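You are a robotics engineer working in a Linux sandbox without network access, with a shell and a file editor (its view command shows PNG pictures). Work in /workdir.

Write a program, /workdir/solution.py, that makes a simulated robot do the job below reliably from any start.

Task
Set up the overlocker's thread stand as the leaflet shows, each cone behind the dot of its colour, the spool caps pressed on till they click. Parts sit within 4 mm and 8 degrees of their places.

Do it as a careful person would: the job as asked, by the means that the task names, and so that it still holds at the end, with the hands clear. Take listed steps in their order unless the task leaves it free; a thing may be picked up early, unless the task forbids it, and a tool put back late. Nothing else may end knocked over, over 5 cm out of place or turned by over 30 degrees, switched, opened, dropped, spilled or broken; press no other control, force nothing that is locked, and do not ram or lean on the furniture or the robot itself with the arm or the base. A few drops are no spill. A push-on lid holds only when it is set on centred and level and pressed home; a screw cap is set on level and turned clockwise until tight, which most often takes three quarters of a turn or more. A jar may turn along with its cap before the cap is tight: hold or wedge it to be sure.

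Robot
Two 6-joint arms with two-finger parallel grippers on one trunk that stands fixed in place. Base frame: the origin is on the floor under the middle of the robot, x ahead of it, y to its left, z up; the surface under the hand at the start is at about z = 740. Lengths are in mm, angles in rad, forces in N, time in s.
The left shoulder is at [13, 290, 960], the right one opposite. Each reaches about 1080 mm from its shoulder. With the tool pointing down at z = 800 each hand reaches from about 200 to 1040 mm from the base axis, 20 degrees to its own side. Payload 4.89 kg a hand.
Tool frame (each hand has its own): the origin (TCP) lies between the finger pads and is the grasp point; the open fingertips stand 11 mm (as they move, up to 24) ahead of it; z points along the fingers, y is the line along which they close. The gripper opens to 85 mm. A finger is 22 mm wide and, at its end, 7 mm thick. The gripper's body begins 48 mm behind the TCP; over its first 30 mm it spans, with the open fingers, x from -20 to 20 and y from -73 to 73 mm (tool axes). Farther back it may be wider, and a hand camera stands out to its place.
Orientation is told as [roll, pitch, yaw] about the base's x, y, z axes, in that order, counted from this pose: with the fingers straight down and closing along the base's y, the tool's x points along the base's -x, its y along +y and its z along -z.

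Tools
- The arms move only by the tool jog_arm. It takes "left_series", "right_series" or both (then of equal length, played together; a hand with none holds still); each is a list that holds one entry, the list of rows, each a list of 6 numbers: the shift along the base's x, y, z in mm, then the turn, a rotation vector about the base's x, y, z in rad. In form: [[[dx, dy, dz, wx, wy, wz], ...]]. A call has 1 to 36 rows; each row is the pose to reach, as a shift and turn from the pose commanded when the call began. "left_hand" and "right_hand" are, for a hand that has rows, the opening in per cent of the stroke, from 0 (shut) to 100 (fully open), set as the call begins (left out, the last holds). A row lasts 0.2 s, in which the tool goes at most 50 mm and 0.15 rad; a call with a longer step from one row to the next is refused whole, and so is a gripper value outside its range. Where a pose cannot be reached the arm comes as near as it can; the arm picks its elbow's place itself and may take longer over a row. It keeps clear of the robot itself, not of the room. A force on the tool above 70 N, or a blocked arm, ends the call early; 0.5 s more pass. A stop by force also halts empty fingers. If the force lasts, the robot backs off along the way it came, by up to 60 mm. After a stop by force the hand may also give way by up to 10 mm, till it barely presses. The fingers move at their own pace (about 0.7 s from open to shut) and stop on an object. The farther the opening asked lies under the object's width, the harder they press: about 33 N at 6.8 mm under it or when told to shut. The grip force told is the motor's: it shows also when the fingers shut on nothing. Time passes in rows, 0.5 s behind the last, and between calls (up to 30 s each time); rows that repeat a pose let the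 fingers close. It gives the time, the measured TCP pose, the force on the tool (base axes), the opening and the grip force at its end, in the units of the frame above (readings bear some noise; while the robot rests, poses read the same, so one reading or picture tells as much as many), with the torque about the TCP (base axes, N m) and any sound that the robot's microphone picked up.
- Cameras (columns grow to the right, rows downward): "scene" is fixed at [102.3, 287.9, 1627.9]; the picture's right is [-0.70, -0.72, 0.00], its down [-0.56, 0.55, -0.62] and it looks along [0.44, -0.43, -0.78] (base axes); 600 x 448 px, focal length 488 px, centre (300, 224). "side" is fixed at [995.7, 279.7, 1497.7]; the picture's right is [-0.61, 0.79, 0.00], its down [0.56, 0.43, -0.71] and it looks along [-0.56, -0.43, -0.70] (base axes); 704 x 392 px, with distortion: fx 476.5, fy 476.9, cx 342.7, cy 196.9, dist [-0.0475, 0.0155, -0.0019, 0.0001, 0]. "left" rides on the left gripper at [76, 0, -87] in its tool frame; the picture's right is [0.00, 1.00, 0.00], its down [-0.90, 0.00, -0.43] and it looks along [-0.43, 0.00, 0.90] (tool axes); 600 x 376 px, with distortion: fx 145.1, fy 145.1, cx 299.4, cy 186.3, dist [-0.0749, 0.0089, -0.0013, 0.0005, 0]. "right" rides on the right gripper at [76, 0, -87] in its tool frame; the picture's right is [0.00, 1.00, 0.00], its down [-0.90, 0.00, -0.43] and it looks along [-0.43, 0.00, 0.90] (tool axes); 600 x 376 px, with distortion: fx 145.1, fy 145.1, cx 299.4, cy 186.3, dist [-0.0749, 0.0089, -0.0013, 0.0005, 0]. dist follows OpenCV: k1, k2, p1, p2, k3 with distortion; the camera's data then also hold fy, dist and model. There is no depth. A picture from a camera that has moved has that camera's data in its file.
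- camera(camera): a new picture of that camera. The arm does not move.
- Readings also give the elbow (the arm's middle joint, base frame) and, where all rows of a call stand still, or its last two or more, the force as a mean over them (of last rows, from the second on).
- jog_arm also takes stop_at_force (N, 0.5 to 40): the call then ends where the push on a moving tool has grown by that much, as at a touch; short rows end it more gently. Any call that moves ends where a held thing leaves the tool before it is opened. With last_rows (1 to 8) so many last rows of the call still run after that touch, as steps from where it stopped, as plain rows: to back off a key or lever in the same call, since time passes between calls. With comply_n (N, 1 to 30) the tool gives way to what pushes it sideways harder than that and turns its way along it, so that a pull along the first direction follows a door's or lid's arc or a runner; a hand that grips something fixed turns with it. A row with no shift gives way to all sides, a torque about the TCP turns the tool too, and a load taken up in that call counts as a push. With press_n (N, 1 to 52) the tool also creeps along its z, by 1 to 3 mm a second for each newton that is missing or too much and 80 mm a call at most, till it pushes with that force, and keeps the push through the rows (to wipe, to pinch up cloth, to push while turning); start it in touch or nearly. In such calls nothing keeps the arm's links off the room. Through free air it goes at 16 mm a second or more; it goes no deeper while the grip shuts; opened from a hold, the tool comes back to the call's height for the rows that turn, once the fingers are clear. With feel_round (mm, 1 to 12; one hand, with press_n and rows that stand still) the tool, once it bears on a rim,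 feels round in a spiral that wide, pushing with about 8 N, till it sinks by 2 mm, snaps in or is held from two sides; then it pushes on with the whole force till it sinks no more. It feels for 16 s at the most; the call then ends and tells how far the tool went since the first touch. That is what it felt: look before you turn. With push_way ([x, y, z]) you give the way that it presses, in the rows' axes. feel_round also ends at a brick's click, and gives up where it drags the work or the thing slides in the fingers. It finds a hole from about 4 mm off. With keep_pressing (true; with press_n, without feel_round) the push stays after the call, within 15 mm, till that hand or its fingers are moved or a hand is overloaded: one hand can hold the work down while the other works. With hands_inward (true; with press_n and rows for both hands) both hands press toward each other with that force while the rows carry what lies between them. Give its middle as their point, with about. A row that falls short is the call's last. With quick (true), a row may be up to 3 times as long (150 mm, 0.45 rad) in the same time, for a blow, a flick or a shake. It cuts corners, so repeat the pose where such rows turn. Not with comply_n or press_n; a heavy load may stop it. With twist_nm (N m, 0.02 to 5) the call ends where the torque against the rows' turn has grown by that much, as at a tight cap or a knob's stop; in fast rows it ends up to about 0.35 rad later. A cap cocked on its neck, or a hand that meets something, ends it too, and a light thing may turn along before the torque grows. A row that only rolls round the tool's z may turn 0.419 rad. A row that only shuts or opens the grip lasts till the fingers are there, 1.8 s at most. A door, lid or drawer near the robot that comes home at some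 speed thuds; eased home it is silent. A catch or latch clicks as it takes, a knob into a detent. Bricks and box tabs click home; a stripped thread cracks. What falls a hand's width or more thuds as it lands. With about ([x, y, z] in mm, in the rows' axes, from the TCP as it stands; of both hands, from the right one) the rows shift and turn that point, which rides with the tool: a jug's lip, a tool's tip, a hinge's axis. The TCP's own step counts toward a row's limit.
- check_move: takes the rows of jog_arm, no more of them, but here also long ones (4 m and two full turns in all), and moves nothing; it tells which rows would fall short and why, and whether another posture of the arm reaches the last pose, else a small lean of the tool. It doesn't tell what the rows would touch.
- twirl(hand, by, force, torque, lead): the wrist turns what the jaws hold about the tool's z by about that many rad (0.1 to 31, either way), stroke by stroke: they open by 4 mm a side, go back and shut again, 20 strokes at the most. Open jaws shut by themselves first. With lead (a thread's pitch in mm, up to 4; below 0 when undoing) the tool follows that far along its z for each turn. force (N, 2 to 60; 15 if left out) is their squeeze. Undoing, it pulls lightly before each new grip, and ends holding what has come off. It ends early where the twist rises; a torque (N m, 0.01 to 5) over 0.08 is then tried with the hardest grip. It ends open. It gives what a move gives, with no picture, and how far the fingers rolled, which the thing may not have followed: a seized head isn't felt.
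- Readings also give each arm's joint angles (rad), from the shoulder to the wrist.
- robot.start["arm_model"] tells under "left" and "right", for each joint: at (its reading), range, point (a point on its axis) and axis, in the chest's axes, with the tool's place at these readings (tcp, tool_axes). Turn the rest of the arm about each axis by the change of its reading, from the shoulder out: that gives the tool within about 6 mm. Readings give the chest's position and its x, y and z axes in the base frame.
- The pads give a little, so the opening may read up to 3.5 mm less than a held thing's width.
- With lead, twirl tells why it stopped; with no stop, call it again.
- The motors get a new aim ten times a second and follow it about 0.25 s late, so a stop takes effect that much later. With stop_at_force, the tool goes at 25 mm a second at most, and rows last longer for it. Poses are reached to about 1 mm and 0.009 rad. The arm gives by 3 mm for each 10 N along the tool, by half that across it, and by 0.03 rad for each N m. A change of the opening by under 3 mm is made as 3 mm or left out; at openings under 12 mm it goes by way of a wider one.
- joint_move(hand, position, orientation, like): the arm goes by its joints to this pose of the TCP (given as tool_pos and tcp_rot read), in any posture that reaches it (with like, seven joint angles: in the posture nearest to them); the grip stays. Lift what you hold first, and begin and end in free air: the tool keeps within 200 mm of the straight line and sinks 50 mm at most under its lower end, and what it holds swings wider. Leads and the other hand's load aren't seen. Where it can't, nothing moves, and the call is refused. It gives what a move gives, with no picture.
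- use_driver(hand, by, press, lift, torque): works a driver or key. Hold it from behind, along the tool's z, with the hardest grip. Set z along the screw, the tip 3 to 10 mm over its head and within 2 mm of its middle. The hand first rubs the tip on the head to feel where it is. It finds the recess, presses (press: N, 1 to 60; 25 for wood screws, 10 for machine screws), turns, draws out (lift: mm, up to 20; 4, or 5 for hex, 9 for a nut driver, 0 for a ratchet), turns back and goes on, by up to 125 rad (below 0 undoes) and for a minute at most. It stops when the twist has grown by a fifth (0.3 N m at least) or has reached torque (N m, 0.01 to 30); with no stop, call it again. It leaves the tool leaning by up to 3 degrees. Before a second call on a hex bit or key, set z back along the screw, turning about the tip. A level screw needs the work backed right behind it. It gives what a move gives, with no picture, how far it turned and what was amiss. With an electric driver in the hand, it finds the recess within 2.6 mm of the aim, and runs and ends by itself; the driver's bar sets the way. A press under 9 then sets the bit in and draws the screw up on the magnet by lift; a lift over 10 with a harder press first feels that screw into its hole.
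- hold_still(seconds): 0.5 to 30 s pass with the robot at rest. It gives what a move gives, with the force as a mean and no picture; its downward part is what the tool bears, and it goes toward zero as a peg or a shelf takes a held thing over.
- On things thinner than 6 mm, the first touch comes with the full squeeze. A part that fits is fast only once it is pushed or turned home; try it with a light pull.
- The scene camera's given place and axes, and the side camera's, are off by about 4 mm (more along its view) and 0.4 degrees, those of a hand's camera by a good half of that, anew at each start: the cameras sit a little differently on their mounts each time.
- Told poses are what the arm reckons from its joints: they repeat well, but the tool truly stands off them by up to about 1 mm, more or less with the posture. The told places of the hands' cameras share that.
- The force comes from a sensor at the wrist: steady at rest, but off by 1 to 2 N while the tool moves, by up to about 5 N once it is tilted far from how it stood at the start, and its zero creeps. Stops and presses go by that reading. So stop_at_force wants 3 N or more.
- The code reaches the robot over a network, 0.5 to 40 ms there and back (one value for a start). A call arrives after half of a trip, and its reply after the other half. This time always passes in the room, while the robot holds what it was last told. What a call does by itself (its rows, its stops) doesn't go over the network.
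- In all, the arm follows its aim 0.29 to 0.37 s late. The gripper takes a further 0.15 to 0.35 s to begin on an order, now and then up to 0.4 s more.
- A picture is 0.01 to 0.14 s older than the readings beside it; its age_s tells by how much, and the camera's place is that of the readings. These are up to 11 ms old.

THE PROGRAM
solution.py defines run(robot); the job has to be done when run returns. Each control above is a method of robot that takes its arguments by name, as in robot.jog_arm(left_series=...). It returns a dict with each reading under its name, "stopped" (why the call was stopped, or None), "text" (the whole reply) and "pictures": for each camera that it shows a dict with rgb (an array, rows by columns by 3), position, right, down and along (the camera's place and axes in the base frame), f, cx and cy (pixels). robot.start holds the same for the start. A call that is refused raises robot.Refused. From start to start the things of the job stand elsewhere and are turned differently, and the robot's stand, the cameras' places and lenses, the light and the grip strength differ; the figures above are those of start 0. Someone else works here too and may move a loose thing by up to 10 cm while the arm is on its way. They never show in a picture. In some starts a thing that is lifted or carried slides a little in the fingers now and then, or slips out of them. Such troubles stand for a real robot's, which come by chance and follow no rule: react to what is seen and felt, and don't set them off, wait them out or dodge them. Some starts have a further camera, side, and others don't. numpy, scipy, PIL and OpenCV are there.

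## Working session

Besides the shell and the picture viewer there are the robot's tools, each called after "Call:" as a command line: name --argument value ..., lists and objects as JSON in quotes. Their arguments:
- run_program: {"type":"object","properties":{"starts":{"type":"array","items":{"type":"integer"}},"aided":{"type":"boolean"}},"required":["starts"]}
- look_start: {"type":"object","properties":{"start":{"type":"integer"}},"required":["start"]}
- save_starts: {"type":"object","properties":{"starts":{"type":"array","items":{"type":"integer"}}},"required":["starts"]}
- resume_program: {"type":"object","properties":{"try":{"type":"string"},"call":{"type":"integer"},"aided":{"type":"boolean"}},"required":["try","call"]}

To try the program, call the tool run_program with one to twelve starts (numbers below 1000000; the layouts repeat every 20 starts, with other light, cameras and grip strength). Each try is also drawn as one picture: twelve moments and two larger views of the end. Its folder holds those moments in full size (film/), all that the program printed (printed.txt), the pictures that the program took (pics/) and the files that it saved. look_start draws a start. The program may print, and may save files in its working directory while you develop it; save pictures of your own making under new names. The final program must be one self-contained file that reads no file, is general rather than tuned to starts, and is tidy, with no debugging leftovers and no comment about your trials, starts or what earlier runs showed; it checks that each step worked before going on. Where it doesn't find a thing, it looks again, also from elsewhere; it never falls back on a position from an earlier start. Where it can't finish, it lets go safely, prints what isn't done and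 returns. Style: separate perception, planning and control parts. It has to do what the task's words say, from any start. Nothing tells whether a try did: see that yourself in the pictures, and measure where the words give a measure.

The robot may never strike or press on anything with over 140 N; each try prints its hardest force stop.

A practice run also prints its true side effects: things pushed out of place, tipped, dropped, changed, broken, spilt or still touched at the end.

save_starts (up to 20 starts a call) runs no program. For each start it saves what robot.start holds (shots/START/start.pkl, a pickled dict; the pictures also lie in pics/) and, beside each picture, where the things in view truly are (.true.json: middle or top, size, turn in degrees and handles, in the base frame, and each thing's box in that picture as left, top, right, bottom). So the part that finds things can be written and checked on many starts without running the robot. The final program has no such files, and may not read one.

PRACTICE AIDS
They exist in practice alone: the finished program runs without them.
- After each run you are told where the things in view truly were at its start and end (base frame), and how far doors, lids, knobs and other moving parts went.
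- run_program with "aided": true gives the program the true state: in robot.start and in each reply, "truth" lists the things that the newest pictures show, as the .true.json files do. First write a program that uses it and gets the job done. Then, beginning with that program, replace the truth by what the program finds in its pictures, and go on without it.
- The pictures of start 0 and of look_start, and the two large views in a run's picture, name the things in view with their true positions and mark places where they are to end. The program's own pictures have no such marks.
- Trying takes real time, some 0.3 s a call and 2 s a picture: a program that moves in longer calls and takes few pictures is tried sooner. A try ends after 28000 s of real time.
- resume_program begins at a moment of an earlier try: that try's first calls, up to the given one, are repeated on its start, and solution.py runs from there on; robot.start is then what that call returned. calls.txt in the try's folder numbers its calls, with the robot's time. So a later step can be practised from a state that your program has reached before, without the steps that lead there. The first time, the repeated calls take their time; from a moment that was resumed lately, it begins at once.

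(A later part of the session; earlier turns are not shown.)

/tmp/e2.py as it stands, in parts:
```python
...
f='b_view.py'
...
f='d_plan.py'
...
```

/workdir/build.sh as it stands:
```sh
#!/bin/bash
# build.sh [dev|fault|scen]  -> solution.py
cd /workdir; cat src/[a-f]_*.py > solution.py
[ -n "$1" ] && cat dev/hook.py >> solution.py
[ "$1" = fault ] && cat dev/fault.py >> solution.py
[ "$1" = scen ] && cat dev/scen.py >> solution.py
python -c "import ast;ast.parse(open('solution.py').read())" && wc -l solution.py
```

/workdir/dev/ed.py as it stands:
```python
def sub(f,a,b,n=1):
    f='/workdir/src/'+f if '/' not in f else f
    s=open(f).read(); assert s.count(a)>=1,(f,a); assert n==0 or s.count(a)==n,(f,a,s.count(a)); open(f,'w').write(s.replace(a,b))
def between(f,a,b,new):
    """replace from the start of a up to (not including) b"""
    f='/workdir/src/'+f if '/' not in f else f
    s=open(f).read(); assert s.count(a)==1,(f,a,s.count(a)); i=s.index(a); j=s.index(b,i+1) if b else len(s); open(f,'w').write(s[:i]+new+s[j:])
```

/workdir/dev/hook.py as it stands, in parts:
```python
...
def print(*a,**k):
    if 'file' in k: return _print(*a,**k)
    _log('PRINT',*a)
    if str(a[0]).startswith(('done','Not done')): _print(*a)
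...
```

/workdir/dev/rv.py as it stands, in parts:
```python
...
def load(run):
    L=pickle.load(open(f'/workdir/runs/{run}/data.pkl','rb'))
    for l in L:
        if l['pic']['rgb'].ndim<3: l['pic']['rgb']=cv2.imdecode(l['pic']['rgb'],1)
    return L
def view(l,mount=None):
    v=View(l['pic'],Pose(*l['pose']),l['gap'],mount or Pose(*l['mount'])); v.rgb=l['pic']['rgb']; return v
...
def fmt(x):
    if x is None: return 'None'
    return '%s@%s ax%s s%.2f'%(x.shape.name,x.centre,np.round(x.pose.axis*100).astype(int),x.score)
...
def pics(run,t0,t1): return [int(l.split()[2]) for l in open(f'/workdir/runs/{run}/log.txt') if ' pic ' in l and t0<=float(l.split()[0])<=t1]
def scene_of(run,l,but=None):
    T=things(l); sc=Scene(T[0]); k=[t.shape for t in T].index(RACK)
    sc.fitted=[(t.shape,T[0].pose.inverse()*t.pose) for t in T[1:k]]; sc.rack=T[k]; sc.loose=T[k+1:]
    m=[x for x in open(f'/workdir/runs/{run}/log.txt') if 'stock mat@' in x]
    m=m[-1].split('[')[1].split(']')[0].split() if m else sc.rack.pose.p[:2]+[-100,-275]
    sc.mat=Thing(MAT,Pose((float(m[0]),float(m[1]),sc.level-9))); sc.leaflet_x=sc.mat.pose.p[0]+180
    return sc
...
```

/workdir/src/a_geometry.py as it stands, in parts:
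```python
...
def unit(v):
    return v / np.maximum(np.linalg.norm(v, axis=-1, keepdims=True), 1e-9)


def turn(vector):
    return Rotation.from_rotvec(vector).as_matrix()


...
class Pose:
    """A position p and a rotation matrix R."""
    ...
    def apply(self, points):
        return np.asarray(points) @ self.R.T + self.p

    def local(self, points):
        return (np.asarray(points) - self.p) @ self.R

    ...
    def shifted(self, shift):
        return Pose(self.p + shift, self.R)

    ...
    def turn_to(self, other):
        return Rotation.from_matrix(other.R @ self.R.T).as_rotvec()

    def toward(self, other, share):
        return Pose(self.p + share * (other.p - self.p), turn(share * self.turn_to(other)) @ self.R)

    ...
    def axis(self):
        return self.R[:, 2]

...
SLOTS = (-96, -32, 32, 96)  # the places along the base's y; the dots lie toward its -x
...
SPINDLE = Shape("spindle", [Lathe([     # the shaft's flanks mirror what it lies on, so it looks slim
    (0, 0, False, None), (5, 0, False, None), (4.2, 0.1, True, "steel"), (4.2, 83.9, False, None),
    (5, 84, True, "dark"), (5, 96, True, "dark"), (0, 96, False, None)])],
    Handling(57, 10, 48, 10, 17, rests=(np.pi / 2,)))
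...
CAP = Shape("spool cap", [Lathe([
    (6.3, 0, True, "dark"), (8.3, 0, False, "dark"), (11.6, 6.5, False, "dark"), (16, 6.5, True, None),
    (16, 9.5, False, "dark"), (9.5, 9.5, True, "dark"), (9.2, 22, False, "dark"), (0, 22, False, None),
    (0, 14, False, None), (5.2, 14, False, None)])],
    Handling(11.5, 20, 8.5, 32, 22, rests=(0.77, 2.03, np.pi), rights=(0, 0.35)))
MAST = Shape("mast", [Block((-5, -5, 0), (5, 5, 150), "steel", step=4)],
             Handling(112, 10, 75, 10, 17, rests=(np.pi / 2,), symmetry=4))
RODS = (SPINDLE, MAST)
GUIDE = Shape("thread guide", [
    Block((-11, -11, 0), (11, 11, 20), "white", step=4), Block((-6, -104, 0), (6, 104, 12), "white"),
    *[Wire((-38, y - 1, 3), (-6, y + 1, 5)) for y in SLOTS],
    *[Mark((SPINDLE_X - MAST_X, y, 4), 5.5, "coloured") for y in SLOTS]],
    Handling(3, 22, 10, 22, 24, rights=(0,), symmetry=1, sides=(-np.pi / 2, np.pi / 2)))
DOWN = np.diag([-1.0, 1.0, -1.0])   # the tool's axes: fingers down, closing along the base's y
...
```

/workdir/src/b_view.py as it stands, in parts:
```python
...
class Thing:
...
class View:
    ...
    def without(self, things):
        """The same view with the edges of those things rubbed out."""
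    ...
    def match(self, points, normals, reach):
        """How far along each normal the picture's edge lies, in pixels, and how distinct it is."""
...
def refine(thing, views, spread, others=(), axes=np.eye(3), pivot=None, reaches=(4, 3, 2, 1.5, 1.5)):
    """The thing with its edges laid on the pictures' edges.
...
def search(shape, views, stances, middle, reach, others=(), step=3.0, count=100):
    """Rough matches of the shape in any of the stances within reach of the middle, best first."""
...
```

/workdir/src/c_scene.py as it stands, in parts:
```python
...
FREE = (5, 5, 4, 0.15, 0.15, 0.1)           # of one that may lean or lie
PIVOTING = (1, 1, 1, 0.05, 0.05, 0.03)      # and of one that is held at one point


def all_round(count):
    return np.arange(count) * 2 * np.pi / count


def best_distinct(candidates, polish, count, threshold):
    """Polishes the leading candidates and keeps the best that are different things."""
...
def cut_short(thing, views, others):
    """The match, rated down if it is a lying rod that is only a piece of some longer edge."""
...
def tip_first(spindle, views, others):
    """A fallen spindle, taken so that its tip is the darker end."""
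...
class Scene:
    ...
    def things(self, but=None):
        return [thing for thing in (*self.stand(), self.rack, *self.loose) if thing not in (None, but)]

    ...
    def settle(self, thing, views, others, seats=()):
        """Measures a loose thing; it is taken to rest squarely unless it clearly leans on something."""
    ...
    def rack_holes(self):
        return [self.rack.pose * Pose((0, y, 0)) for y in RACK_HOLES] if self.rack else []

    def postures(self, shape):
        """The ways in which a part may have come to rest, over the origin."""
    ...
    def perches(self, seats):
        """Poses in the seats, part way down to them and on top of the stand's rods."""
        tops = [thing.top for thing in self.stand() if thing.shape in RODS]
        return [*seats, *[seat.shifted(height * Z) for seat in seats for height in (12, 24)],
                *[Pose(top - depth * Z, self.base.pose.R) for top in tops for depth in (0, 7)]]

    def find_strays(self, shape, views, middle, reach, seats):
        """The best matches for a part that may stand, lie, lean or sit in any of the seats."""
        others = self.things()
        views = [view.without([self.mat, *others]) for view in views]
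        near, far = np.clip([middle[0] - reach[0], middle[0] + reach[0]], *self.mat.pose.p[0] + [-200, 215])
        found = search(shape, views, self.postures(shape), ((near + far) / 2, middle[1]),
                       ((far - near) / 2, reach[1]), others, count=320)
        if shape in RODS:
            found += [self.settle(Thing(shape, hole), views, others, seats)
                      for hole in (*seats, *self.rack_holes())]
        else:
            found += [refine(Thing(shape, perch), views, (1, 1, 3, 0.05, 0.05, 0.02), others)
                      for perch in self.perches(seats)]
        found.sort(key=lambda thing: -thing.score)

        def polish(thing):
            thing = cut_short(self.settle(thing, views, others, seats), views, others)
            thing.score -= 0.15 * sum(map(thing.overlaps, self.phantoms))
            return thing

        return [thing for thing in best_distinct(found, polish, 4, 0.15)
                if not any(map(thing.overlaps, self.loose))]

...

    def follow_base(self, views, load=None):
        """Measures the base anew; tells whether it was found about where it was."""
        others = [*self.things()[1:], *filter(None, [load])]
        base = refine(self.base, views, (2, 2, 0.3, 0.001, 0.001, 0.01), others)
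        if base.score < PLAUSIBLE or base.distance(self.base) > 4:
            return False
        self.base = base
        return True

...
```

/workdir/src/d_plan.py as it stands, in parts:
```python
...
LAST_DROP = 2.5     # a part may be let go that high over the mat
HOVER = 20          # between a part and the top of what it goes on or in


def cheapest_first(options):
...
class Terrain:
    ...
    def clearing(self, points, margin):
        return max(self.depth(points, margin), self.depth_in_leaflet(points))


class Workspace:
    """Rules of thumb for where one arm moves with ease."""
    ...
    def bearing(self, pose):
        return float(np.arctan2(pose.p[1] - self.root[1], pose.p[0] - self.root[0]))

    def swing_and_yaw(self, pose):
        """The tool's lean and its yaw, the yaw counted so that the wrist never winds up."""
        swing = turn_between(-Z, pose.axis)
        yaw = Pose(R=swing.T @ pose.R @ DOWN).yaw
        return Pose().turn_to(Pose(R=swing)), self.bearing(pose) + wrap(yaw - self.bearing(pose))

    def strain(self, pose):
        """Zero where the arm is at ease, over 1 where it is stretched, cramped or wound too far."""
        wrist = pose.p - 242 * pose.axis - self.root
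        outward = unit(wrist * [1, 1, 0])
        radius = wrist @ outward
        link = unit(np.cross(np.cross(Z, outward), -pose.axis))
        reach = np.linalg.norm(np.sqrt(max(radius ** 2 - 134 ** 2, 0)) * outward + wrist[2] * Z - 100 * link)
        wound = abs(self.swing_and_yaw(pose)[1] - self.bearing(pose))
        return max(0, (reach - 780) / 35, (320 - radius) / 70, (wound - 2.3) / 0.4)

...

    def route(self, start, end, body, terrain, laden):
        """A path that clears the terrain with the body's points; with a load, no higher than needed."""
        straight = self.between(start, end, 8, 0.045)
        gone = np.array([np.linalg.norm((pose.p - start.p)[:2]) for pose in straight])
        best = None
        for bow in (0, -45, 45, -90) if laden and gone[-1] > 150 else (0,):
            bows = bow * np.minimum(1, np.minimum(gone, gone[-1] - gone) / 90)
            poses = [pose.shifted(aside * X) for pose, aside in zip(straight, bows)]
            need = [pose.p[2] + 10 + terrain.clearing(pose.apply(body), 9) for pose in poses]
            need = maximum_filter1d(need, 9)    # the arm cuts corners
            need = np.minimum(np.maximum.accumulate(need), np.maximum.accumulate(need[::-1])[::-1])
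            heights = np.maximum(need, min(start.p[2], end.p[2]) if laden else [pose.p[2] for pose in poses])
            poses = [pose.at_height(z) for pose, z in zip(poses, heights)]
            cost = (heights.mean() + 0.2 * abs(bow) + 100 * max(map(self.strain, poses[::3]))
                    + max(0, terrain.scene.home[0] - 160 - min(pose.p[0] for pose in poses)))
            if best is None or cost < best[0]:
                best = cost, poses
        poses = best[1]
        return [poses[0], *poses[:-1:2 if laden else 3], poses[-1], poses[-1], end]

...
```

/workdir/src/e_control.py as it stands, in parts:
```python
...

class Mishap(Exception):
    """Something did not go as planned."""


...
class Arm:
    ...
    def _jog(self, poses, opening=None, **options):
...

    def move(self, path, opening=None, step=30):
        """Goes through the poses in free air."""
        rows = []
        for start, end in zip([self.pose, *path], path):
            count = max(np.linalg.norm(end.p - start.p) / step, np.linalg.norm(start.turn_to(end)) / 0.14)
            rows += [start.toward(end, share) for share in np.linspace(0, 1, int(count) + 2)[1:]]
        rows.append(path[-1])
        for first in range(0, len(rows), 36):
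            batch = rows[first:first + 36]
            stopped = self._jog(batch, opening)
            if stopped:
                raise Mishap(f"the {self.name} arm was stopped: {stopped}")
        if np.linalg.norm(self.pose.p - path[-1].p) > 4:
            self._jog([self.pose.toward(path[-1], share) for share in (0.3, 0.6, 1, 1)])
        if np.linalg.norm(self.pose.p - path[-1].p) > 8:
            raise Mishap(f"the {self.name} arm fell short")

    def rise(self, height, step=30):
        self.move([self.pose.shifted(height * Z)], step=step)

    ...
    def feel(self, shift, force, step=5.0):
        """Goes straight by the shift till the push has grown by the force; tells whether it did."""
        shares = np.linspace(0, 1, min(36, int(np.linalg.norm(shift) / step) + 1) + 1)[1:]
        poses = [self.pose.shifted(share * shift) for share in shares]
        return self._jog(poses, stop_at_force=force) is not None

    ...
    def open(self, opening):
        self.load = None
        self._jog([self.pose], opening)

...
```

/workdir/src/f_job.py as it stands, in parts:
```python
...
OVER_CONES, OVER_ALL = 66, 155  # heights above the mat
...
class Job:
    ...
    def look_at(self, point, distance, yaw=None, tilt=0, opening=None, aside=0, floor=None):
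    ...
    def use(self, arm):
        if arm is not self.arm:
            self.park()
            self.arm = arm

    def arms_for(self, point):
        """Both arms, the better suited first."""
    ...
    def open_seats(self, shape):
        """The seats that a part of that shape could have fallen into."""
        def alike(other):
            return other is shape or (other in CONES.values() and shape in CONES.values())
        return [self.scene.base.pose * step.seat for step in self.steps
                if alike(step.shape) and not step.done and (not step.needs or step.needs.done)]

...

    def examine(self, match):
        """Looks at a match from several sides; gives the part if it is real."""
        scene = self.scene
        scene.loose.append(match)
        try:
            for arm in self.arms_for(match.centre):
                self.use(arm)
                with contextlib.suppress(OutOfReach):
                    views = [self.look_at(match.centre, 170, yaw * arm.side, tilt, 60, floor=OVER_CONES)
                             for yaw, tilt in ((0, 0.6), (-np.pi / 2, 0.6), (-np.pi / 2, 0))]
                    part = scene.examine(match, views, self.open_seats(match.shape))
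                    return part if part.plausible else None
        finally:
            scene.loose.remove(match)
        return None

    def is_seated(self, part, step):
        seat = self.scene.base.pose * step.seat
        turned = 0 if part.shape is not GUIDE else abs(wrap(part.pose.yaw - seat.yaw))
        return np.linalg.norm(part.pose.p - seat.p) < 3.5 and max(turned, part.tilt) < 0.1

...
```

```bash
cd /workdir && cat > /tmp/e.py <<'E'
exec(open('/workdir/dev/ed.py').read())
between('c_scene.py','    def find_strays(self','    def follow_base(','''    def judge(self, match, views, bare, others, seats):
        """The match settled, and rated by the bare views, which lack the edges of the known things."""
        thing = cut_short(self.settle(match, bare, others, seats), bare, others)
        if thing.shape is CAP and any(np.linalg.norm(thing.pose.p - seat.p) < 8 for seat in seats):
            fit = refine(thing, views, PERCHED, others)     # a cap shares its outline with its cone's rim
            return Thing(CAP, fit.pose, (fit.score + thing.score) / 2)
        return thing

    def find_strays(self, shape, views, middle, reach, seats):
        """The best matches for a part that may stand, lie, lean or sit in any of the seats."""
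        others = self.things()
        bare = [view.without([self.mat, *others]) for view in views]
        near, far = np.clip([middle[0] - reach[0], middle[0] + reach[0]], *self.mat.pose.p[0] + [-200, 215])
        found = search(shape, bare, self.postures(shape), ((near + far) / 2, middle[1]),
                       ((far - near) / 2, reach[1]), others, count=320)
        if shape in RODS:
            found += [self.settle(Thing(shape, hole), bare, others, seats)
                      for hole in (*seats, *self.rack_holes())]
        else:
            found += [refine(Thing(shape, perch), bare, PERCHED, others) for perch in self.perches(seats)]
        found.sort(key=lambda thing: -thing.score)

        def polish(match):
            thing = self.judge(match, views, bare, others, seats)
            thing.score -= 0.15 * sum(map(thing.overlaps, self.phantoms))
            return thing

        return [thing for thing in best_distinct(found, polish, 4, 0.15)
                if not any(map(thing.overlaps, self.loose))]

    def examine(self, part, views, seats):
        """The part in the posture that close views from several sides agree on best."""
        shape, others = part.shape, self.things(but=part)
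        bare = [view.without([self.mat, *others]) for view in views]
        rotations = [part.pose.R, part.pose.R @ turn(np.pi * (Z if shape is GUIDE else X))]
        if shape not in (SPINDLE, MAST, GUIDE):
            rotations += [turn(yaw * Z) @ turn(angle * Y) for angle in (0, 0.5, *shape.handling.rests)
                          for yaw in all_round(12 if 0 < angle < np.pi else 1)]
        waist = shape.handling.waist * Z
        fits = [refine(Thing(shape, Pose(part.pose.apply(waist) - rotation @ waist, rotation)),
                       bare, FREE, others, reaches=(5, 3, 2)) for rotation in rotations]
        fits.sort(key=lambda thing: -thing.score)
        best = max((self.judge(fit, views, bare, others, seats) for fit in (part, *fits[:8])),
                   key=lambda thing: thing.score)
        return tip_first(best, bare, others) if shape is SPINDLE and abs(best.pose.axis[2]) < 0.9 else best

''')
sub('c_scene.py','''PIVOTING = (1, 1, 1, 0.05, 0.05, 0.03)      # and of one that is held at one point
''','''PIVOTING = (1, 1, 1, 0.05, 0.05, 0.03)      # of one that is held at one point
PERCHED = (1, 1, 3, 0.05, 0.05, 0.02)       # and of one that sits on a rod
''')
between('d_plan.py','    def strain(self','    def route(','''    def wrist(self, pose):
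        """The wrist's direction and distance from the arm's upright axis, and its height over the root."""
        wrist = pose.p - 242 * pose.axis - self.root
        outward = unit(wrist * [1, 1, 0])
        return outward, wrist @ outward, wrist[2]

    def strain(self, pose):
        """Zero where the arm is at ease, over 1 where it is stretched, cramped or wound too far."""
        outward, radius, height = self.wrist(pose)
        link = unit(np.cross(np.cross(Z, outward), -pose.axis))
        reach = np.linalg.norm(np.sqrt(max(radius ** 2 - 134 ** 2, 0)) * outward + height * Z - 100 * link)
        wound = abs(self.swing_and_yaw(pose)[1] - self.bearing(pose))
        return max(0, (reach - 780) / 35, (CRAMPED - radius) / 70, (wound - 2.3) / 0.4)

    def between(self, start, end, step=25, turn_step=0.12):
        """Poses from the start to the end, both included, that cramp the arm no more than these two."""
        (swing0, yaw0), (swing1, yaw1) = self.swing_and_yaw(start), self.swing_and_yaw(end)
        turning = np.linalg.norm(swing1 - swing0) + abs(yaw1 - yaw0)
        count = int(max(np.linalg.norm(end.p - start.p) / step, turning / turn_step)) + 1
        least = min(CRAMPED, self.wrist(start)[1], self.wrist(end)[1])

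        def pose_at(share):
            swing, yaw = swing0 + share * (swing1 - swing0), yaw0 + share * (yaw1 - yaw0)
            pose = Pose(start.p + share * (end.p - start.p), turn(swing) @ turn(yaw * Z) @ DOWN)
            outward, radius, _ = self.wrist(pose)
            return pose.shifted(max(0, least - radius) * outward)

        return [pose_at(share) for share in np.linspace(0, 1, count + 1)]

''')
sub('d_plan.py','''HOVER = 20          # between a part and the top of what it goes on or in
''','''HOVER = 20          # between a part and the top of what it goes on or in
CRAMPED = 320       # an arm is cramped with its wrist nearer than this to its upright axis
''')
E
python /tmp/e.py; cat > /tmp/t.py <<'E'
exec(open('/workdir/dev/rv.py').read())
run='029_start401'; L=load(run); I=pics(run,1344.3,1366.4); sc=scene_of(run,L[I[-1]]); m=sc.loose[-1]; print(I,fmt(m))
seats=[sc.base.pose*Pose((-8,y,88)) for y in SLOTS]
print(fmt(sc.examine(m,[view(L[i]) for i in I],seats)))
sc.loose.remove(m)
for s in seats[1:]:
    m=Thing(CAP,s); sc.loose.append(m); print('empty',fmt(sc.examine(m,[view(L[i]) for i in I],seats))); sc.loose.remove(m)
for t0,t1 in ((1299,1311),(1311.1,1325.6),(1325.7,1344.2)):
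    I=pics(run,t0,t1); print([fmt(x) for x in sc.find_strays(CAP,[view(L[i]) for i in I],(437,-186),(170,220),seats)])
W=Workspace((60,-420,960),-1)
def P(p,r): return Pose(p,Rotation.from_euler('xyz',r).as_matrix()@DOWN)
print(W.wrist(P([281.5, -422.0, 873.5],[0.0, -0.597, -2.094])),W.wrist(P([288.2, -425.6, 949.8],[0.466, -0.484, 0.822])))
E
python /tmp/t.py; awk '$1>=750 && $1<=771' runs/029_start408/log.txt | cut -c1-300 | grep -v pic
```

```text
[209, 210, 211] spool cap@[ 436.2 -186.4  848.9] ax[  0   0 100] s0.00
spool cap@[ 436.9 -186.2  849.7] ax[  3  -1 100] s0.46
empty spool cap@[ 438.3 -123.2  843. ] ax[ 27 -65  71] s0.41
empty spool cap@[438.  -57.9 847.4] ax[  2   4 100] s0.41
empty spool cap@[430.2   8.4 787.4] ax[-67  59 -44] s0.01
['spool cap@[ 436.6 -186.3  848.3] ax[ -2   1 100] s0.53', 'spool cap@[437.6 -58.3 847.8] ax[ -1   4 100] s0.52', 'spool cap@[ 437.  -121.6  846.7] ax[  0   3 100] s0.44']
['spool cap@[438.8 -59.2 849.1] ax[  0   3 100] s0.43', 'spool cap@[ 437.9 -185.8  849. ] ax[  0   3 100] s0.40', 'spool cap@[ 445.6 -108.6  789. ] ax[-75 -54 -38] s0.22']
['spool cap@[ 436.1 -186.   849. ] ax[  2  -4 100] s0.60', 'spool cap@[ 482.5 -285.8  763.4] ax[  5 -90 -44] s0.16']
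(array([0.9, 0.4, 0. ]), np.float64(311.7944883787385), np.float64(113.640249839121)) (array([ 0.8, -0.5,  0. ]), np.float64(284.2534960577678), np.float64(181.1640523543781))
761.2    jog r 27 [281.4, -422.0, 873.3] [-0.002, -0.597, -2.094] F [-0.5, 1.0, -0.3] gap 60.5 ['stops so far: 1']
761.2    check right hand would fall short: row 6, 7, 8, 9, 10, 11 (row 6: joint 6 at its end (1 is at the shoulder); short by 2.0 mm and 1.431 rad; another posture of the arm reaches the last pose)
761.2    check right hand would fall short: row 5, 6, 7, 8, 9, 10, 11 (row 5: joint 6 at its end (1 is at the shoulder); short by 2.0 mm and 2.094 rad; another posture of the arm reaches the last pose)
761.2    check right hand would fall short: row 6 (row 6: the arm would meet the robot's body; short by 1.0 mm and 5.219 rad; another posture of the arm reaches the last pose)
769.2    jog r 36 [288.1, -425.3, 950.3] [0.466, -0.49, 0.829] F [1.8, -2.1, -0.4] gap 60.5 ['stops so far: 1']
769.2   ! locate a move was refused: row 1 steps farther than a row can; nothing moved
769.2   ! attempt a move was refused: row 1 steps farther than a row can; nothing moved
769.2 PRINT cone holder at -96 mm along the base: a move was refused: row 1 steps farther than a row can; nothing moved
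770.6    jog r 1 [288.4, -425.5, 950.3] [0.466, -0.49, 0.829] F [3.3, -3.3, -0.4] gap 83.3 ['stops so far: 1']
```

```bash
cd /workdir && cat > /tmp/e.py <<'E'
exec(open('/workdir/dev/ed.py').read())
between('f_job.py','    def examine(self, match):','    def is_seated(','''    def views_round(self, point):
        """Close pictures of the point from several sides, as far as the arms get there."""
        views = []
        for arm in self.arms_for(point):
            self.use(arm)
            for yaw, tilt in ((0, 0.6), (-np.pi / 2, 0.6), (-np.pi / 2, 0)):
                with contextlib.suppress(Mishap):
                    views.append(self.look_at(point, 170, yaw * arm.side, tilt, 60, floor=OVER_CONES))
            if len(views) > 1:
                break
        return views

    def examine(self, match):
        """Looks at a match from several sides; gives the part if it is real."""
        scene = self.scene
        scene.loose.append(match)
        try:
            views = self.views_round(match.centre)
            part = views and scene.examine(match, views, self.open_seats(match.shape))
        finally:
            scene.loose.remove(match)
        return part if part and part.plausible else None

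''')
between('e_control.py','    def move(self','    def rise(','''    def _rows(self, path, step):
        """The path from where the arm is, cut into steps that it can make."""
        rows = []
        for start, end in zip([self.pose, *path], path):
            count = max(np.linalg.norm(end.p - start.p) / step, np.linalg.norm(start.turn_to(end)) / 0.14)
            rows += [start.toward(end, share) for share in np.linspace(0, 1, int(count) + 2)[1:]]
        return rows

    def move(self, path, opening=None, step=30):
        """Goes through the poses in free air."""
        end, rest = path[-1], [*path, path[-1]]
        for _ in range(8):
            rows = self._rows(rest, step)
            stopped, rest = self._jog(rows[:MOST_ROWS], opening), rows[MOST_ROWS:]
            if stopped:
                raise Mishap(f"the {self.name} arm was stopped: {stopped}")
            if not rest:
                break
        if np.linalg.norm(self.pose.p - end.p) > 4:
            self._jog([self.pose.toward(end, share) for share in (0.3, 0.6, 1, 1)])
        if np.linalg.norm(self.pose.p - end.p) > 8:
            raise Mishap(f"the {self.name} arm fell short")

''')
sub('e_control.py','min(36, int(','min(MOST_ROWS, int(')
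sub('e_control.py','''class Mishap(Exception):''','''MOST_ROWS = 36      # in one call


class Mishap(Exception):''')
E
python /tmp/e.py; cat > /tmp/t.py <<'E'
exec(open('/workdir/dev/rv.py').read())
for run in sorted(glob.glob('/workdir/runs/025_*')+glob.glob('/workdir/runs/029_*')):
    run=os.path.basename(run); lines=open(f'/workdir/runs/{run}/log.txt').read().split('\n')
    T=[float(l.split()[0]) for l in lines if 'PRINT' in l and 'spool cap slipped' in l]
    if not T: continue
    L=load(run)
    for t in T[:2]:
        I=pics(run,t,t+40)[:3]; sc=scene_of(run,L[I[-1]])
        seats=[sc.base.pose*Pose((-8,y,88)) for y in SLOTS if not any(s is CAP and abs(p.p[1]-y)<1 for s,p in sc.fitted) and any(' cone' in s.name and abs(p.p[1]-y)<1 for s,p in sc.fitted)]
        F=sc.find_strays(CAP,[view(L[i]) for i in I],L[I[0]-1]['pose'][0][:2]*0+np.mean([L[i]['pose'][0][:2] for i in I],0)+[-60,0],(170,220),seats)
        print(run,t,len(seats),[(np.round(sc.base.pose.local(f.centre)).astype(int).tolist(),round(f.score,2)) for f in F])
E
python /tmp/t.py
```

```text
025_start400 709.5 4 [([-31, 63, 35], 0.71)]
025_start400 819.0 3 [([93, -109, 14], 0.59), ([-8, 96, 101], 0.4)]
025_start401 686.0 2 [([120, 34, 2], 0.76)]
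025_start402 501.8 4 [([-83, -71, 11], 0.57), ([-233, 2, 39], 0.17), ([-229, 24, 38], 0.15)]
025_start402 584.5 3 [([-142, -107, 14], 0.47)]
025_start406 710.6 3 [([-85, -45, 10], 0.62)]
025_start409 1464.6 1 [([22, -68, 34], 0.72), ([20, -133, 35], 0.2)]
025_start410 775.5 4 [([76, -243, 11], 0.66)]
025_start410 887.3 2 [([18, -53, 36], 0.55), ([47, 153, 13], 0.19)]
025_start419 737.1 4 [([74, -197, 14], 0.51), ([68, -202, 35], 0.21)]
029_start401 1298.9 1 [([-8, -96, 99], 0.5)]
029_start401 3759.0 2 [([-7, -97, 99], 0.59), ([104, 25, 5], 0.46), ([-7, -33, 98], 0.26), ([-29, -123, 38], 0.24)]
029_start404 678.7 4 [([28, 42, 34], 0.72)]
029_start404 763.0 3 [([-98, -55, 24], 0.6), ([-252, 22, 2], 0.32), ([-249, -52, 6], 0.31), ([-243, -21, 39], 0.22)]
029_start407 1030.3 3 [([-97, -73, 11], 0.51), ([-249, -59, 37], 0.37), ([-251, -75, 6], 0.29)]
029_start408 1564.7 3 [([53, -271, 11], 0.69)]
029_start408 1669.2 1 [([46, -89, 35], 0.7), ([159, -243, 2], 0.19)]
029_start409 550.1 4 [([78, -72, 10], 0.64)]
029_start409 685.5 1 [([2, -184, 10], 0.72), ([-9, 32, 111], 0.16)]
029_start410 918.0 4 [([154, -128, 5], 0.78)]
029_start410 1076.5 3 [([-94, -119, 11], 0.65), ([-249, -20, 6], 0.34), ([-241, -25, 39], 0.17)]
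```

```bash
cd /workdir && grep -n "PRINT" runs/029_start410/log.txt | cut -c1-130 | head -8; awk '$1>=150 && $1<=470' runs/029_start410/log.txt | grep -v "   pic\|   jog\|slide_home\|follow_base" | cut -c1-250 | awk '/short/{n++; if(n>6 && n<24) next} {print}' | head -70
```

```text
264:288.3 PRINT spindle at -32 mm along the base: the spindle does not go into its seat
356:417.1 PRINT FAULT spindle row 20 of 22 [435.9, 42.1, 863.9]
359:424.1 PRINT spindle at +32 mm along the base: the spindle slipped out of the fingers
481:573.0 PRINT FAULT cone holder row 3 of 28 [418.3, -313.4, 795.0]
484:576.6 PRINT cone holder at -32 mm along the base: the cone holder slipped out of the fingers
577:686.9 PRINT FAULT blue cone row 30 of 35 [429.6, -67.8, 919.6]
580:695.9 PRINT blue cone at -96 mm along the base: the blue cone slipped out of the fingers
754:912.4 PRINT FAULT spool cap row 13 of 31 [522.8, -103.9, 815.8]
153.1 measure [spindle@[496.3 330.6 797.4] ax[  0   0 100] s0.94 (err [1.3 0.6 0.4] tilt 0), [View, View, View], 1.50] -> True cpu0.0
156.2 pick [spindle@[496.3 330.6 797.4] ax[  0   0 100] s0.94 (err [  1.3   0.6 -30.6] tilt 0), Plan lean 0.00 above True w 10 give 3.5 spot None, View] -> None cpu0.2
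162.6 measure_load [View, spindle@[438.3 -21.7 841.6] ax[  0   0 100] s0.00 (err [ 0.3 -7.7 10.6] tilt 12)] -> spindle@[438.3 -21.6 840.6] ax[  0   0 100] s0.37 (err [ 0.3 -7.6  9.6] tilt 12) cpu0.0
168.4   short 27.1 spindle@[437.5 -21.9 830.4] ax[  0   0 100] s0.00 (err [ 0.5 -7.9  9.4] tilt 12)
171.4 measure_load [View, spindle@[438.  -21.3 842.4] ax[  0  -1 100] s0.00 (err [-0.  -8.3 10.4] tilt 13)] -> spindle@[438.  -21.2 841.5] ax[  0  -1 100] s0.37 (err [ 0.  -8.2  9.5] tilt 13) cpu0.0
174.2   short 27.2 spindle@[438.1 -22.5 830.4] ax[  0   1 100] s0.00 (err [ 0.1 -7.5  9.4] tilt 12)
177.8   short 27.0 spindle@[437.9 -24.1 830.2] ax[  0   0 100] s0.00 (err [-0.1 -8.1  9.2] tilt 13)
181.6   short 27.2 spindle@[437.9 -21.  830.4] ax[  0   1 100] s0.00 (err [ 0.9 -8.   9.4] tilt 12)
188.3   short 27.0 spindle@[440.1 -23.5 830.2] ax[ -1   0 100] s0.00 (err [ 0.1 -8.5  9.2] tilt 13)
195.0   short 27.1 spindle@[436.1 -20.9 830.3] ax[ -1   0 100] s0.00 (err [ 0.1 -7.9  9.3] tilt 13)
207.0 measure_load [View, spindle@[437.6 -22.1 842.3] ax[  0   0 100] s0.00 (err [ 0.6 -8.1 10.3] tilt 13)] -> spindle@[437.6 -22.1 842.3] ax[  0   0 100] s0.00 (err [ 0.6 -8.1 10.3] tilt 13) cpu0.0
240.1 measure_load [View, spindle@[437.4 -22.3 840.9] ax[  0   0 100] s0.00 (err [ 0.4 -8.3 10.9] tilt 13)] -> spindle@[437.4 -22.2 840. ] ax[  0   0 100] s0.32 (err [ 0.4 -8.2 10. ] tilt 13) cpu0.0
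282.4   short 26.8 spindle@[438.6 -29.  830. ] ax[ -1   0 100] s0.00 (err [ 0.6 -8.   9. ] tilt 13)
286.0   short 26.9 spindle@[437.9 -15.4 830.1] ax[  0   0 100] s0.00 (err [-0.1 -8.4 10.1] tilt 14)
288.3 landing  -> None cpu0.7
288.3   ! attempt the spindle does not go into its seat
288.3 PRINT spindle at -32 mm along the base: the spindle does not go into its seat
304.3 find_pushed  -> P[495.8 284.6 750. ] z[  0   0 100] y[  0 100   0] cpu1.2
304.3 find_strays  -> [spindle@[420.9 -22.  777.8] ax[  -2 -100    0] s0.59 (err [-0.1  1.  -0.2] tilt 90), spindle@[309.6  46.7 780.9] ax[-13  80 -59] s0.22 (err [-111.4   69.7    2.9] tilt 90)] cpu6.9
324.7 examine  -> spindle@[422.4 -22.3 777.9] ax[  -3 -100    0] s0.56 (err [ 1.4  0.7 -0.1] tilt 90) cpu0.4
324.7 locate [spindle] -> spindle@[422.4 -22.3 777.9] ax[  -3 -100    0] s0.56 (err [ 1.4  0.7 -0.1] tilt 90) cpu9.2
328.4 measure [spindle@[422.2 -22.2 778.1] ax[  -1 -100    0] s0.59 (err [1.2 0.8 0.1] tilt 90), [View], 4] -> True cpu0.1
328.4 to_seat  -> None cpu0.2
343.2 measure [spindle@[420.8 -20.7 778.3] ax[  -2 -100    0] s0.52 (err [-0.2  2.3  0.3] tilt 90), [View], 4] -> True cpu0.1
343.2 to_seat  -> None cpu0.2
343.2 landing  -> [P[-20.2   0.   48. ] z[100   0   0] y[   0 -100    0], P[ 352.8 -139.8  754.1] z[-100    0    0] y[   0 -100    0]] cpu0.4
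343.2 to_mat  -> Plan lean -1.57 above False w 10 give 3.5 spot P[ 352.8 -139.8  754.1] z[-100    0    0] y[   0 -100    0] cpu0.4
346.6 measure [spindle@[420.7 -21.  778.1] ax[  -2 -100    0] s0.50 (err [-0.3  2.   0.1] tilt 90), [View, View], 1.50] -> True cpu0.1
349.3 measure [spindle@[420.8 -21.2 778. ] ax[  -3 -100    0] s0.48 (err [-0.2  1.8  0. ] tilt 90), [View, View, View], 1.50] -> True cpu0.2
352.5 pick [spindle@[420.8 -21.2 778. ] ax[  -3 -100    0] s0.48 (err [  0.8   1.8 -15. ] tilt 90), Plan lean -1.57 above False w 10 give 3.5 spot P[ 352.8 -139.8  754.1] z[-100    0    0] y[   0 -100    0], View] -> None cpu0.5
363.2 set_down [P[-20.2   0.   48. ] z[100   0   0] y[   0 -100    0], P[ 352.8 -139.8  754.1] z[-100    0    0] y[   0 -100    0], 30] -> None cpu0.1
363.2 attempt [spindle at -32 mm along the base] -> False cpu11.0
363.2 locate [spindle] -> spindle@[ 304.2 -139.2  753.9] ax[-100    0    1] s0.00 (err [ 1.2  1.8 -0.1] tilt 90) cpu0.0
368.6 measure [spindle@[ 303.9 -138.8  754.1] ax[-100    2    0] s0.35 (err [0.9 2.2 0.1] tilt 90), [View], 4] -> True cpu0.1
368.6    check right hand would fall short: row 6, 7 (row 6: the arm would meet the robot's body; short by 29.0 mm and 0.0 rad; no clear posture reaches the last pose from here; it does with the tool turned by [0.0, 0.262, 0.0] rad about the bas
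368.6 to_seat  -> Plan lean 0.79 above True w 10 give 3.5 spot None cpu0.1
374.4 measure [spindle@[ 303.1 -138.7  754. ] ax[-100    2    0] s0.41 (err [0.1 2.3 0. ] tilt 90), [View, View], 1.50] -> True cpu0.1
378.6 measure [spindle@[ 302.9 -138.7  753.9] ax[-100    2    0] s0.40 (err [-0.1  2.3 -0.1] tilt 90), [View, View, View], 1.50] -> True cpu0.1
381.7 pick [spindle@[ 302.9 -138.7  753.9] ax[-100    2    0] s0.40 (err [ -0.1   0.3 -15.1] tilt 90), Plan lean 0.79 above True w 10 give 3.5 spot None, View] -> None cpu0.5
391.3 measure_load [View, spindle@[438.2 -22.2 841.3] ax[  0   0 100] s0.00 (err [ 0.2 -0.2  0.3] tilt 0)] -> spindle@[438.5 -22.2 841.6] ax[ -1   0 100] s0.61 (err [ 0.5 -0.2  0.6] tilt 0) cpu0.0
395.1   short -0.3 spindle@[436.8 -21.5 803. ] ax[  0   0 100] s0.00 (err [-0.2  0.5 -0. ] tilt 0)
398.0 check_seated [spindle at -32 mm along the base] -> True cpu0.1
398.0 attempt [spindle at -32 mm along the base] -> True cpu1.1
398.0 locate [spindle] -> spindle@[494.6 284.8 797.5] ax[  0   0 100] s0.51 (err [-0.4 -0.2  0.5] tilt 0) cpu0.0
407.9 measure [spindle@[496.2 285.4 798. ] ax[  0   0 100] s0.92 (err [1.2 0.4 1. ] tilt 0), [View], 4] -> True cpu0.0
407.9 to_seat  -> Plan lean 0.00 above True w 10 give 3.5 spot None cpu0.1
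410.7 measure [spindle@[496.2 285.4 798. ] ax[  0   0 100] s0.92 (err [1.2 0.4 1. ] tilt 0), [View, View], 1.50] -> True cpu0.0
413.9 measure [spindle@[496.2 285.4 798. ] ax[  0   0 100] s0.92 (err [1.2 0.4 1. ] tilt 0), [View, View, View], 1.50] -> True cpu0.0
417.1 pick [spindle@[496.2 285.4 798. ] ax[  0   0 100] s0.92 (err [  1.2   0.4 -31. ] tilt 0), Plan lean 0.00 above True w 10 give 3.5 spot None, View] -> None cpu0.2
417.1 PRINT FAULT spindle row 20 of 22 [435.9, 42.1, 863.9]
424.1   ! attempt the spindle slipped out of the fingers
424.1 PRINT spindle at +32 mm along the base: the spindle slipped out of the fingers
437.4 find_pushed  -> P[495.7 284.3 750.3] z[  0   0 100] y[  0 100   0] cpu1.2
437.4 find_strays  -> [spindle@[438.   42.1 802.4] ax[  0   0 100] s0.70 (err [ 1.   0.1 -0.6] tilt 0), spindle@[309.  110.1 780.9] ax[-13  80 -59] s0.32 (err [-128.    68.1  -22.1] tilt 0), spindle@[309.   35.1 780.6] ax[11 87 48] s0.23 (err [-128. 
456.8 examine  -> spindle@[437.8  42.2 802. ] ax[  0   0 100] s0.70 (err [ 0.8  0.2 -1. ] tilt 0) cpu0.3
456.8 locate [spindle] -> spindle@[437.8  42.2 802. ] ax[  0   0 100] s0.70 (err [ 0.8  0.2 -1. ] tilt 0) cpu8.9
456.8 attempt [spindle at +32 mm along the base] -> True cpu8.9
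456.8 locate [spindle] -> spindle@[495.4 240.  797.4] ax[  0   0 100] s0.50 (err [0.4 0.  0.4] tilt 0) cpu0.0
461.0 measure [spindle@[496.1 240.2 798.1] ax[  0   0 100] s0.94 (err [1.1 0.2 1.1] tilt 0), [View], 4] -> True cpu0.0
461.0 to_seat  -> Plan lean 0.00 above True w 10 give 3.5 spot None cpu0.1
464.0 measure [spindle@[496.1 240.2 798.1] ax[  0   0 100] s0.94 (err [1.1 0.2 1.1] tilt 0), [View, View], 1.50] -> True cpu0.0
467.3 measure [spindle@[496.1 240.2 798.1] ax[  0   0 100] s0.94 (err [1.1 0.2 1.1] tilt 0), [View, View, View], 1.50] -> True cpu0.0
```

```bash
cd /workdir && cat > /tmp/e.py <<'E'
exec(open('/workdir/dev/ed.py').read())
sub('d_plan.py','''            need = [pose.p[2] + 10 + terrain.clearing(pose.apply(body), 9) for pose in poses]
''','''            need = [pose.p[2] + clearance + terrain.clearing(pose.apply(body), 9) for pose in poses]
''')
sub('d_plan.py','''        best = None
        for bow in''','''        best, clearance = None, 18 if laden else 10     # a load may slide down in the fingers
        for bow in''')
E
python /tmp/e.py; ./build.sh fault
```

```text
2339 solution.py
```

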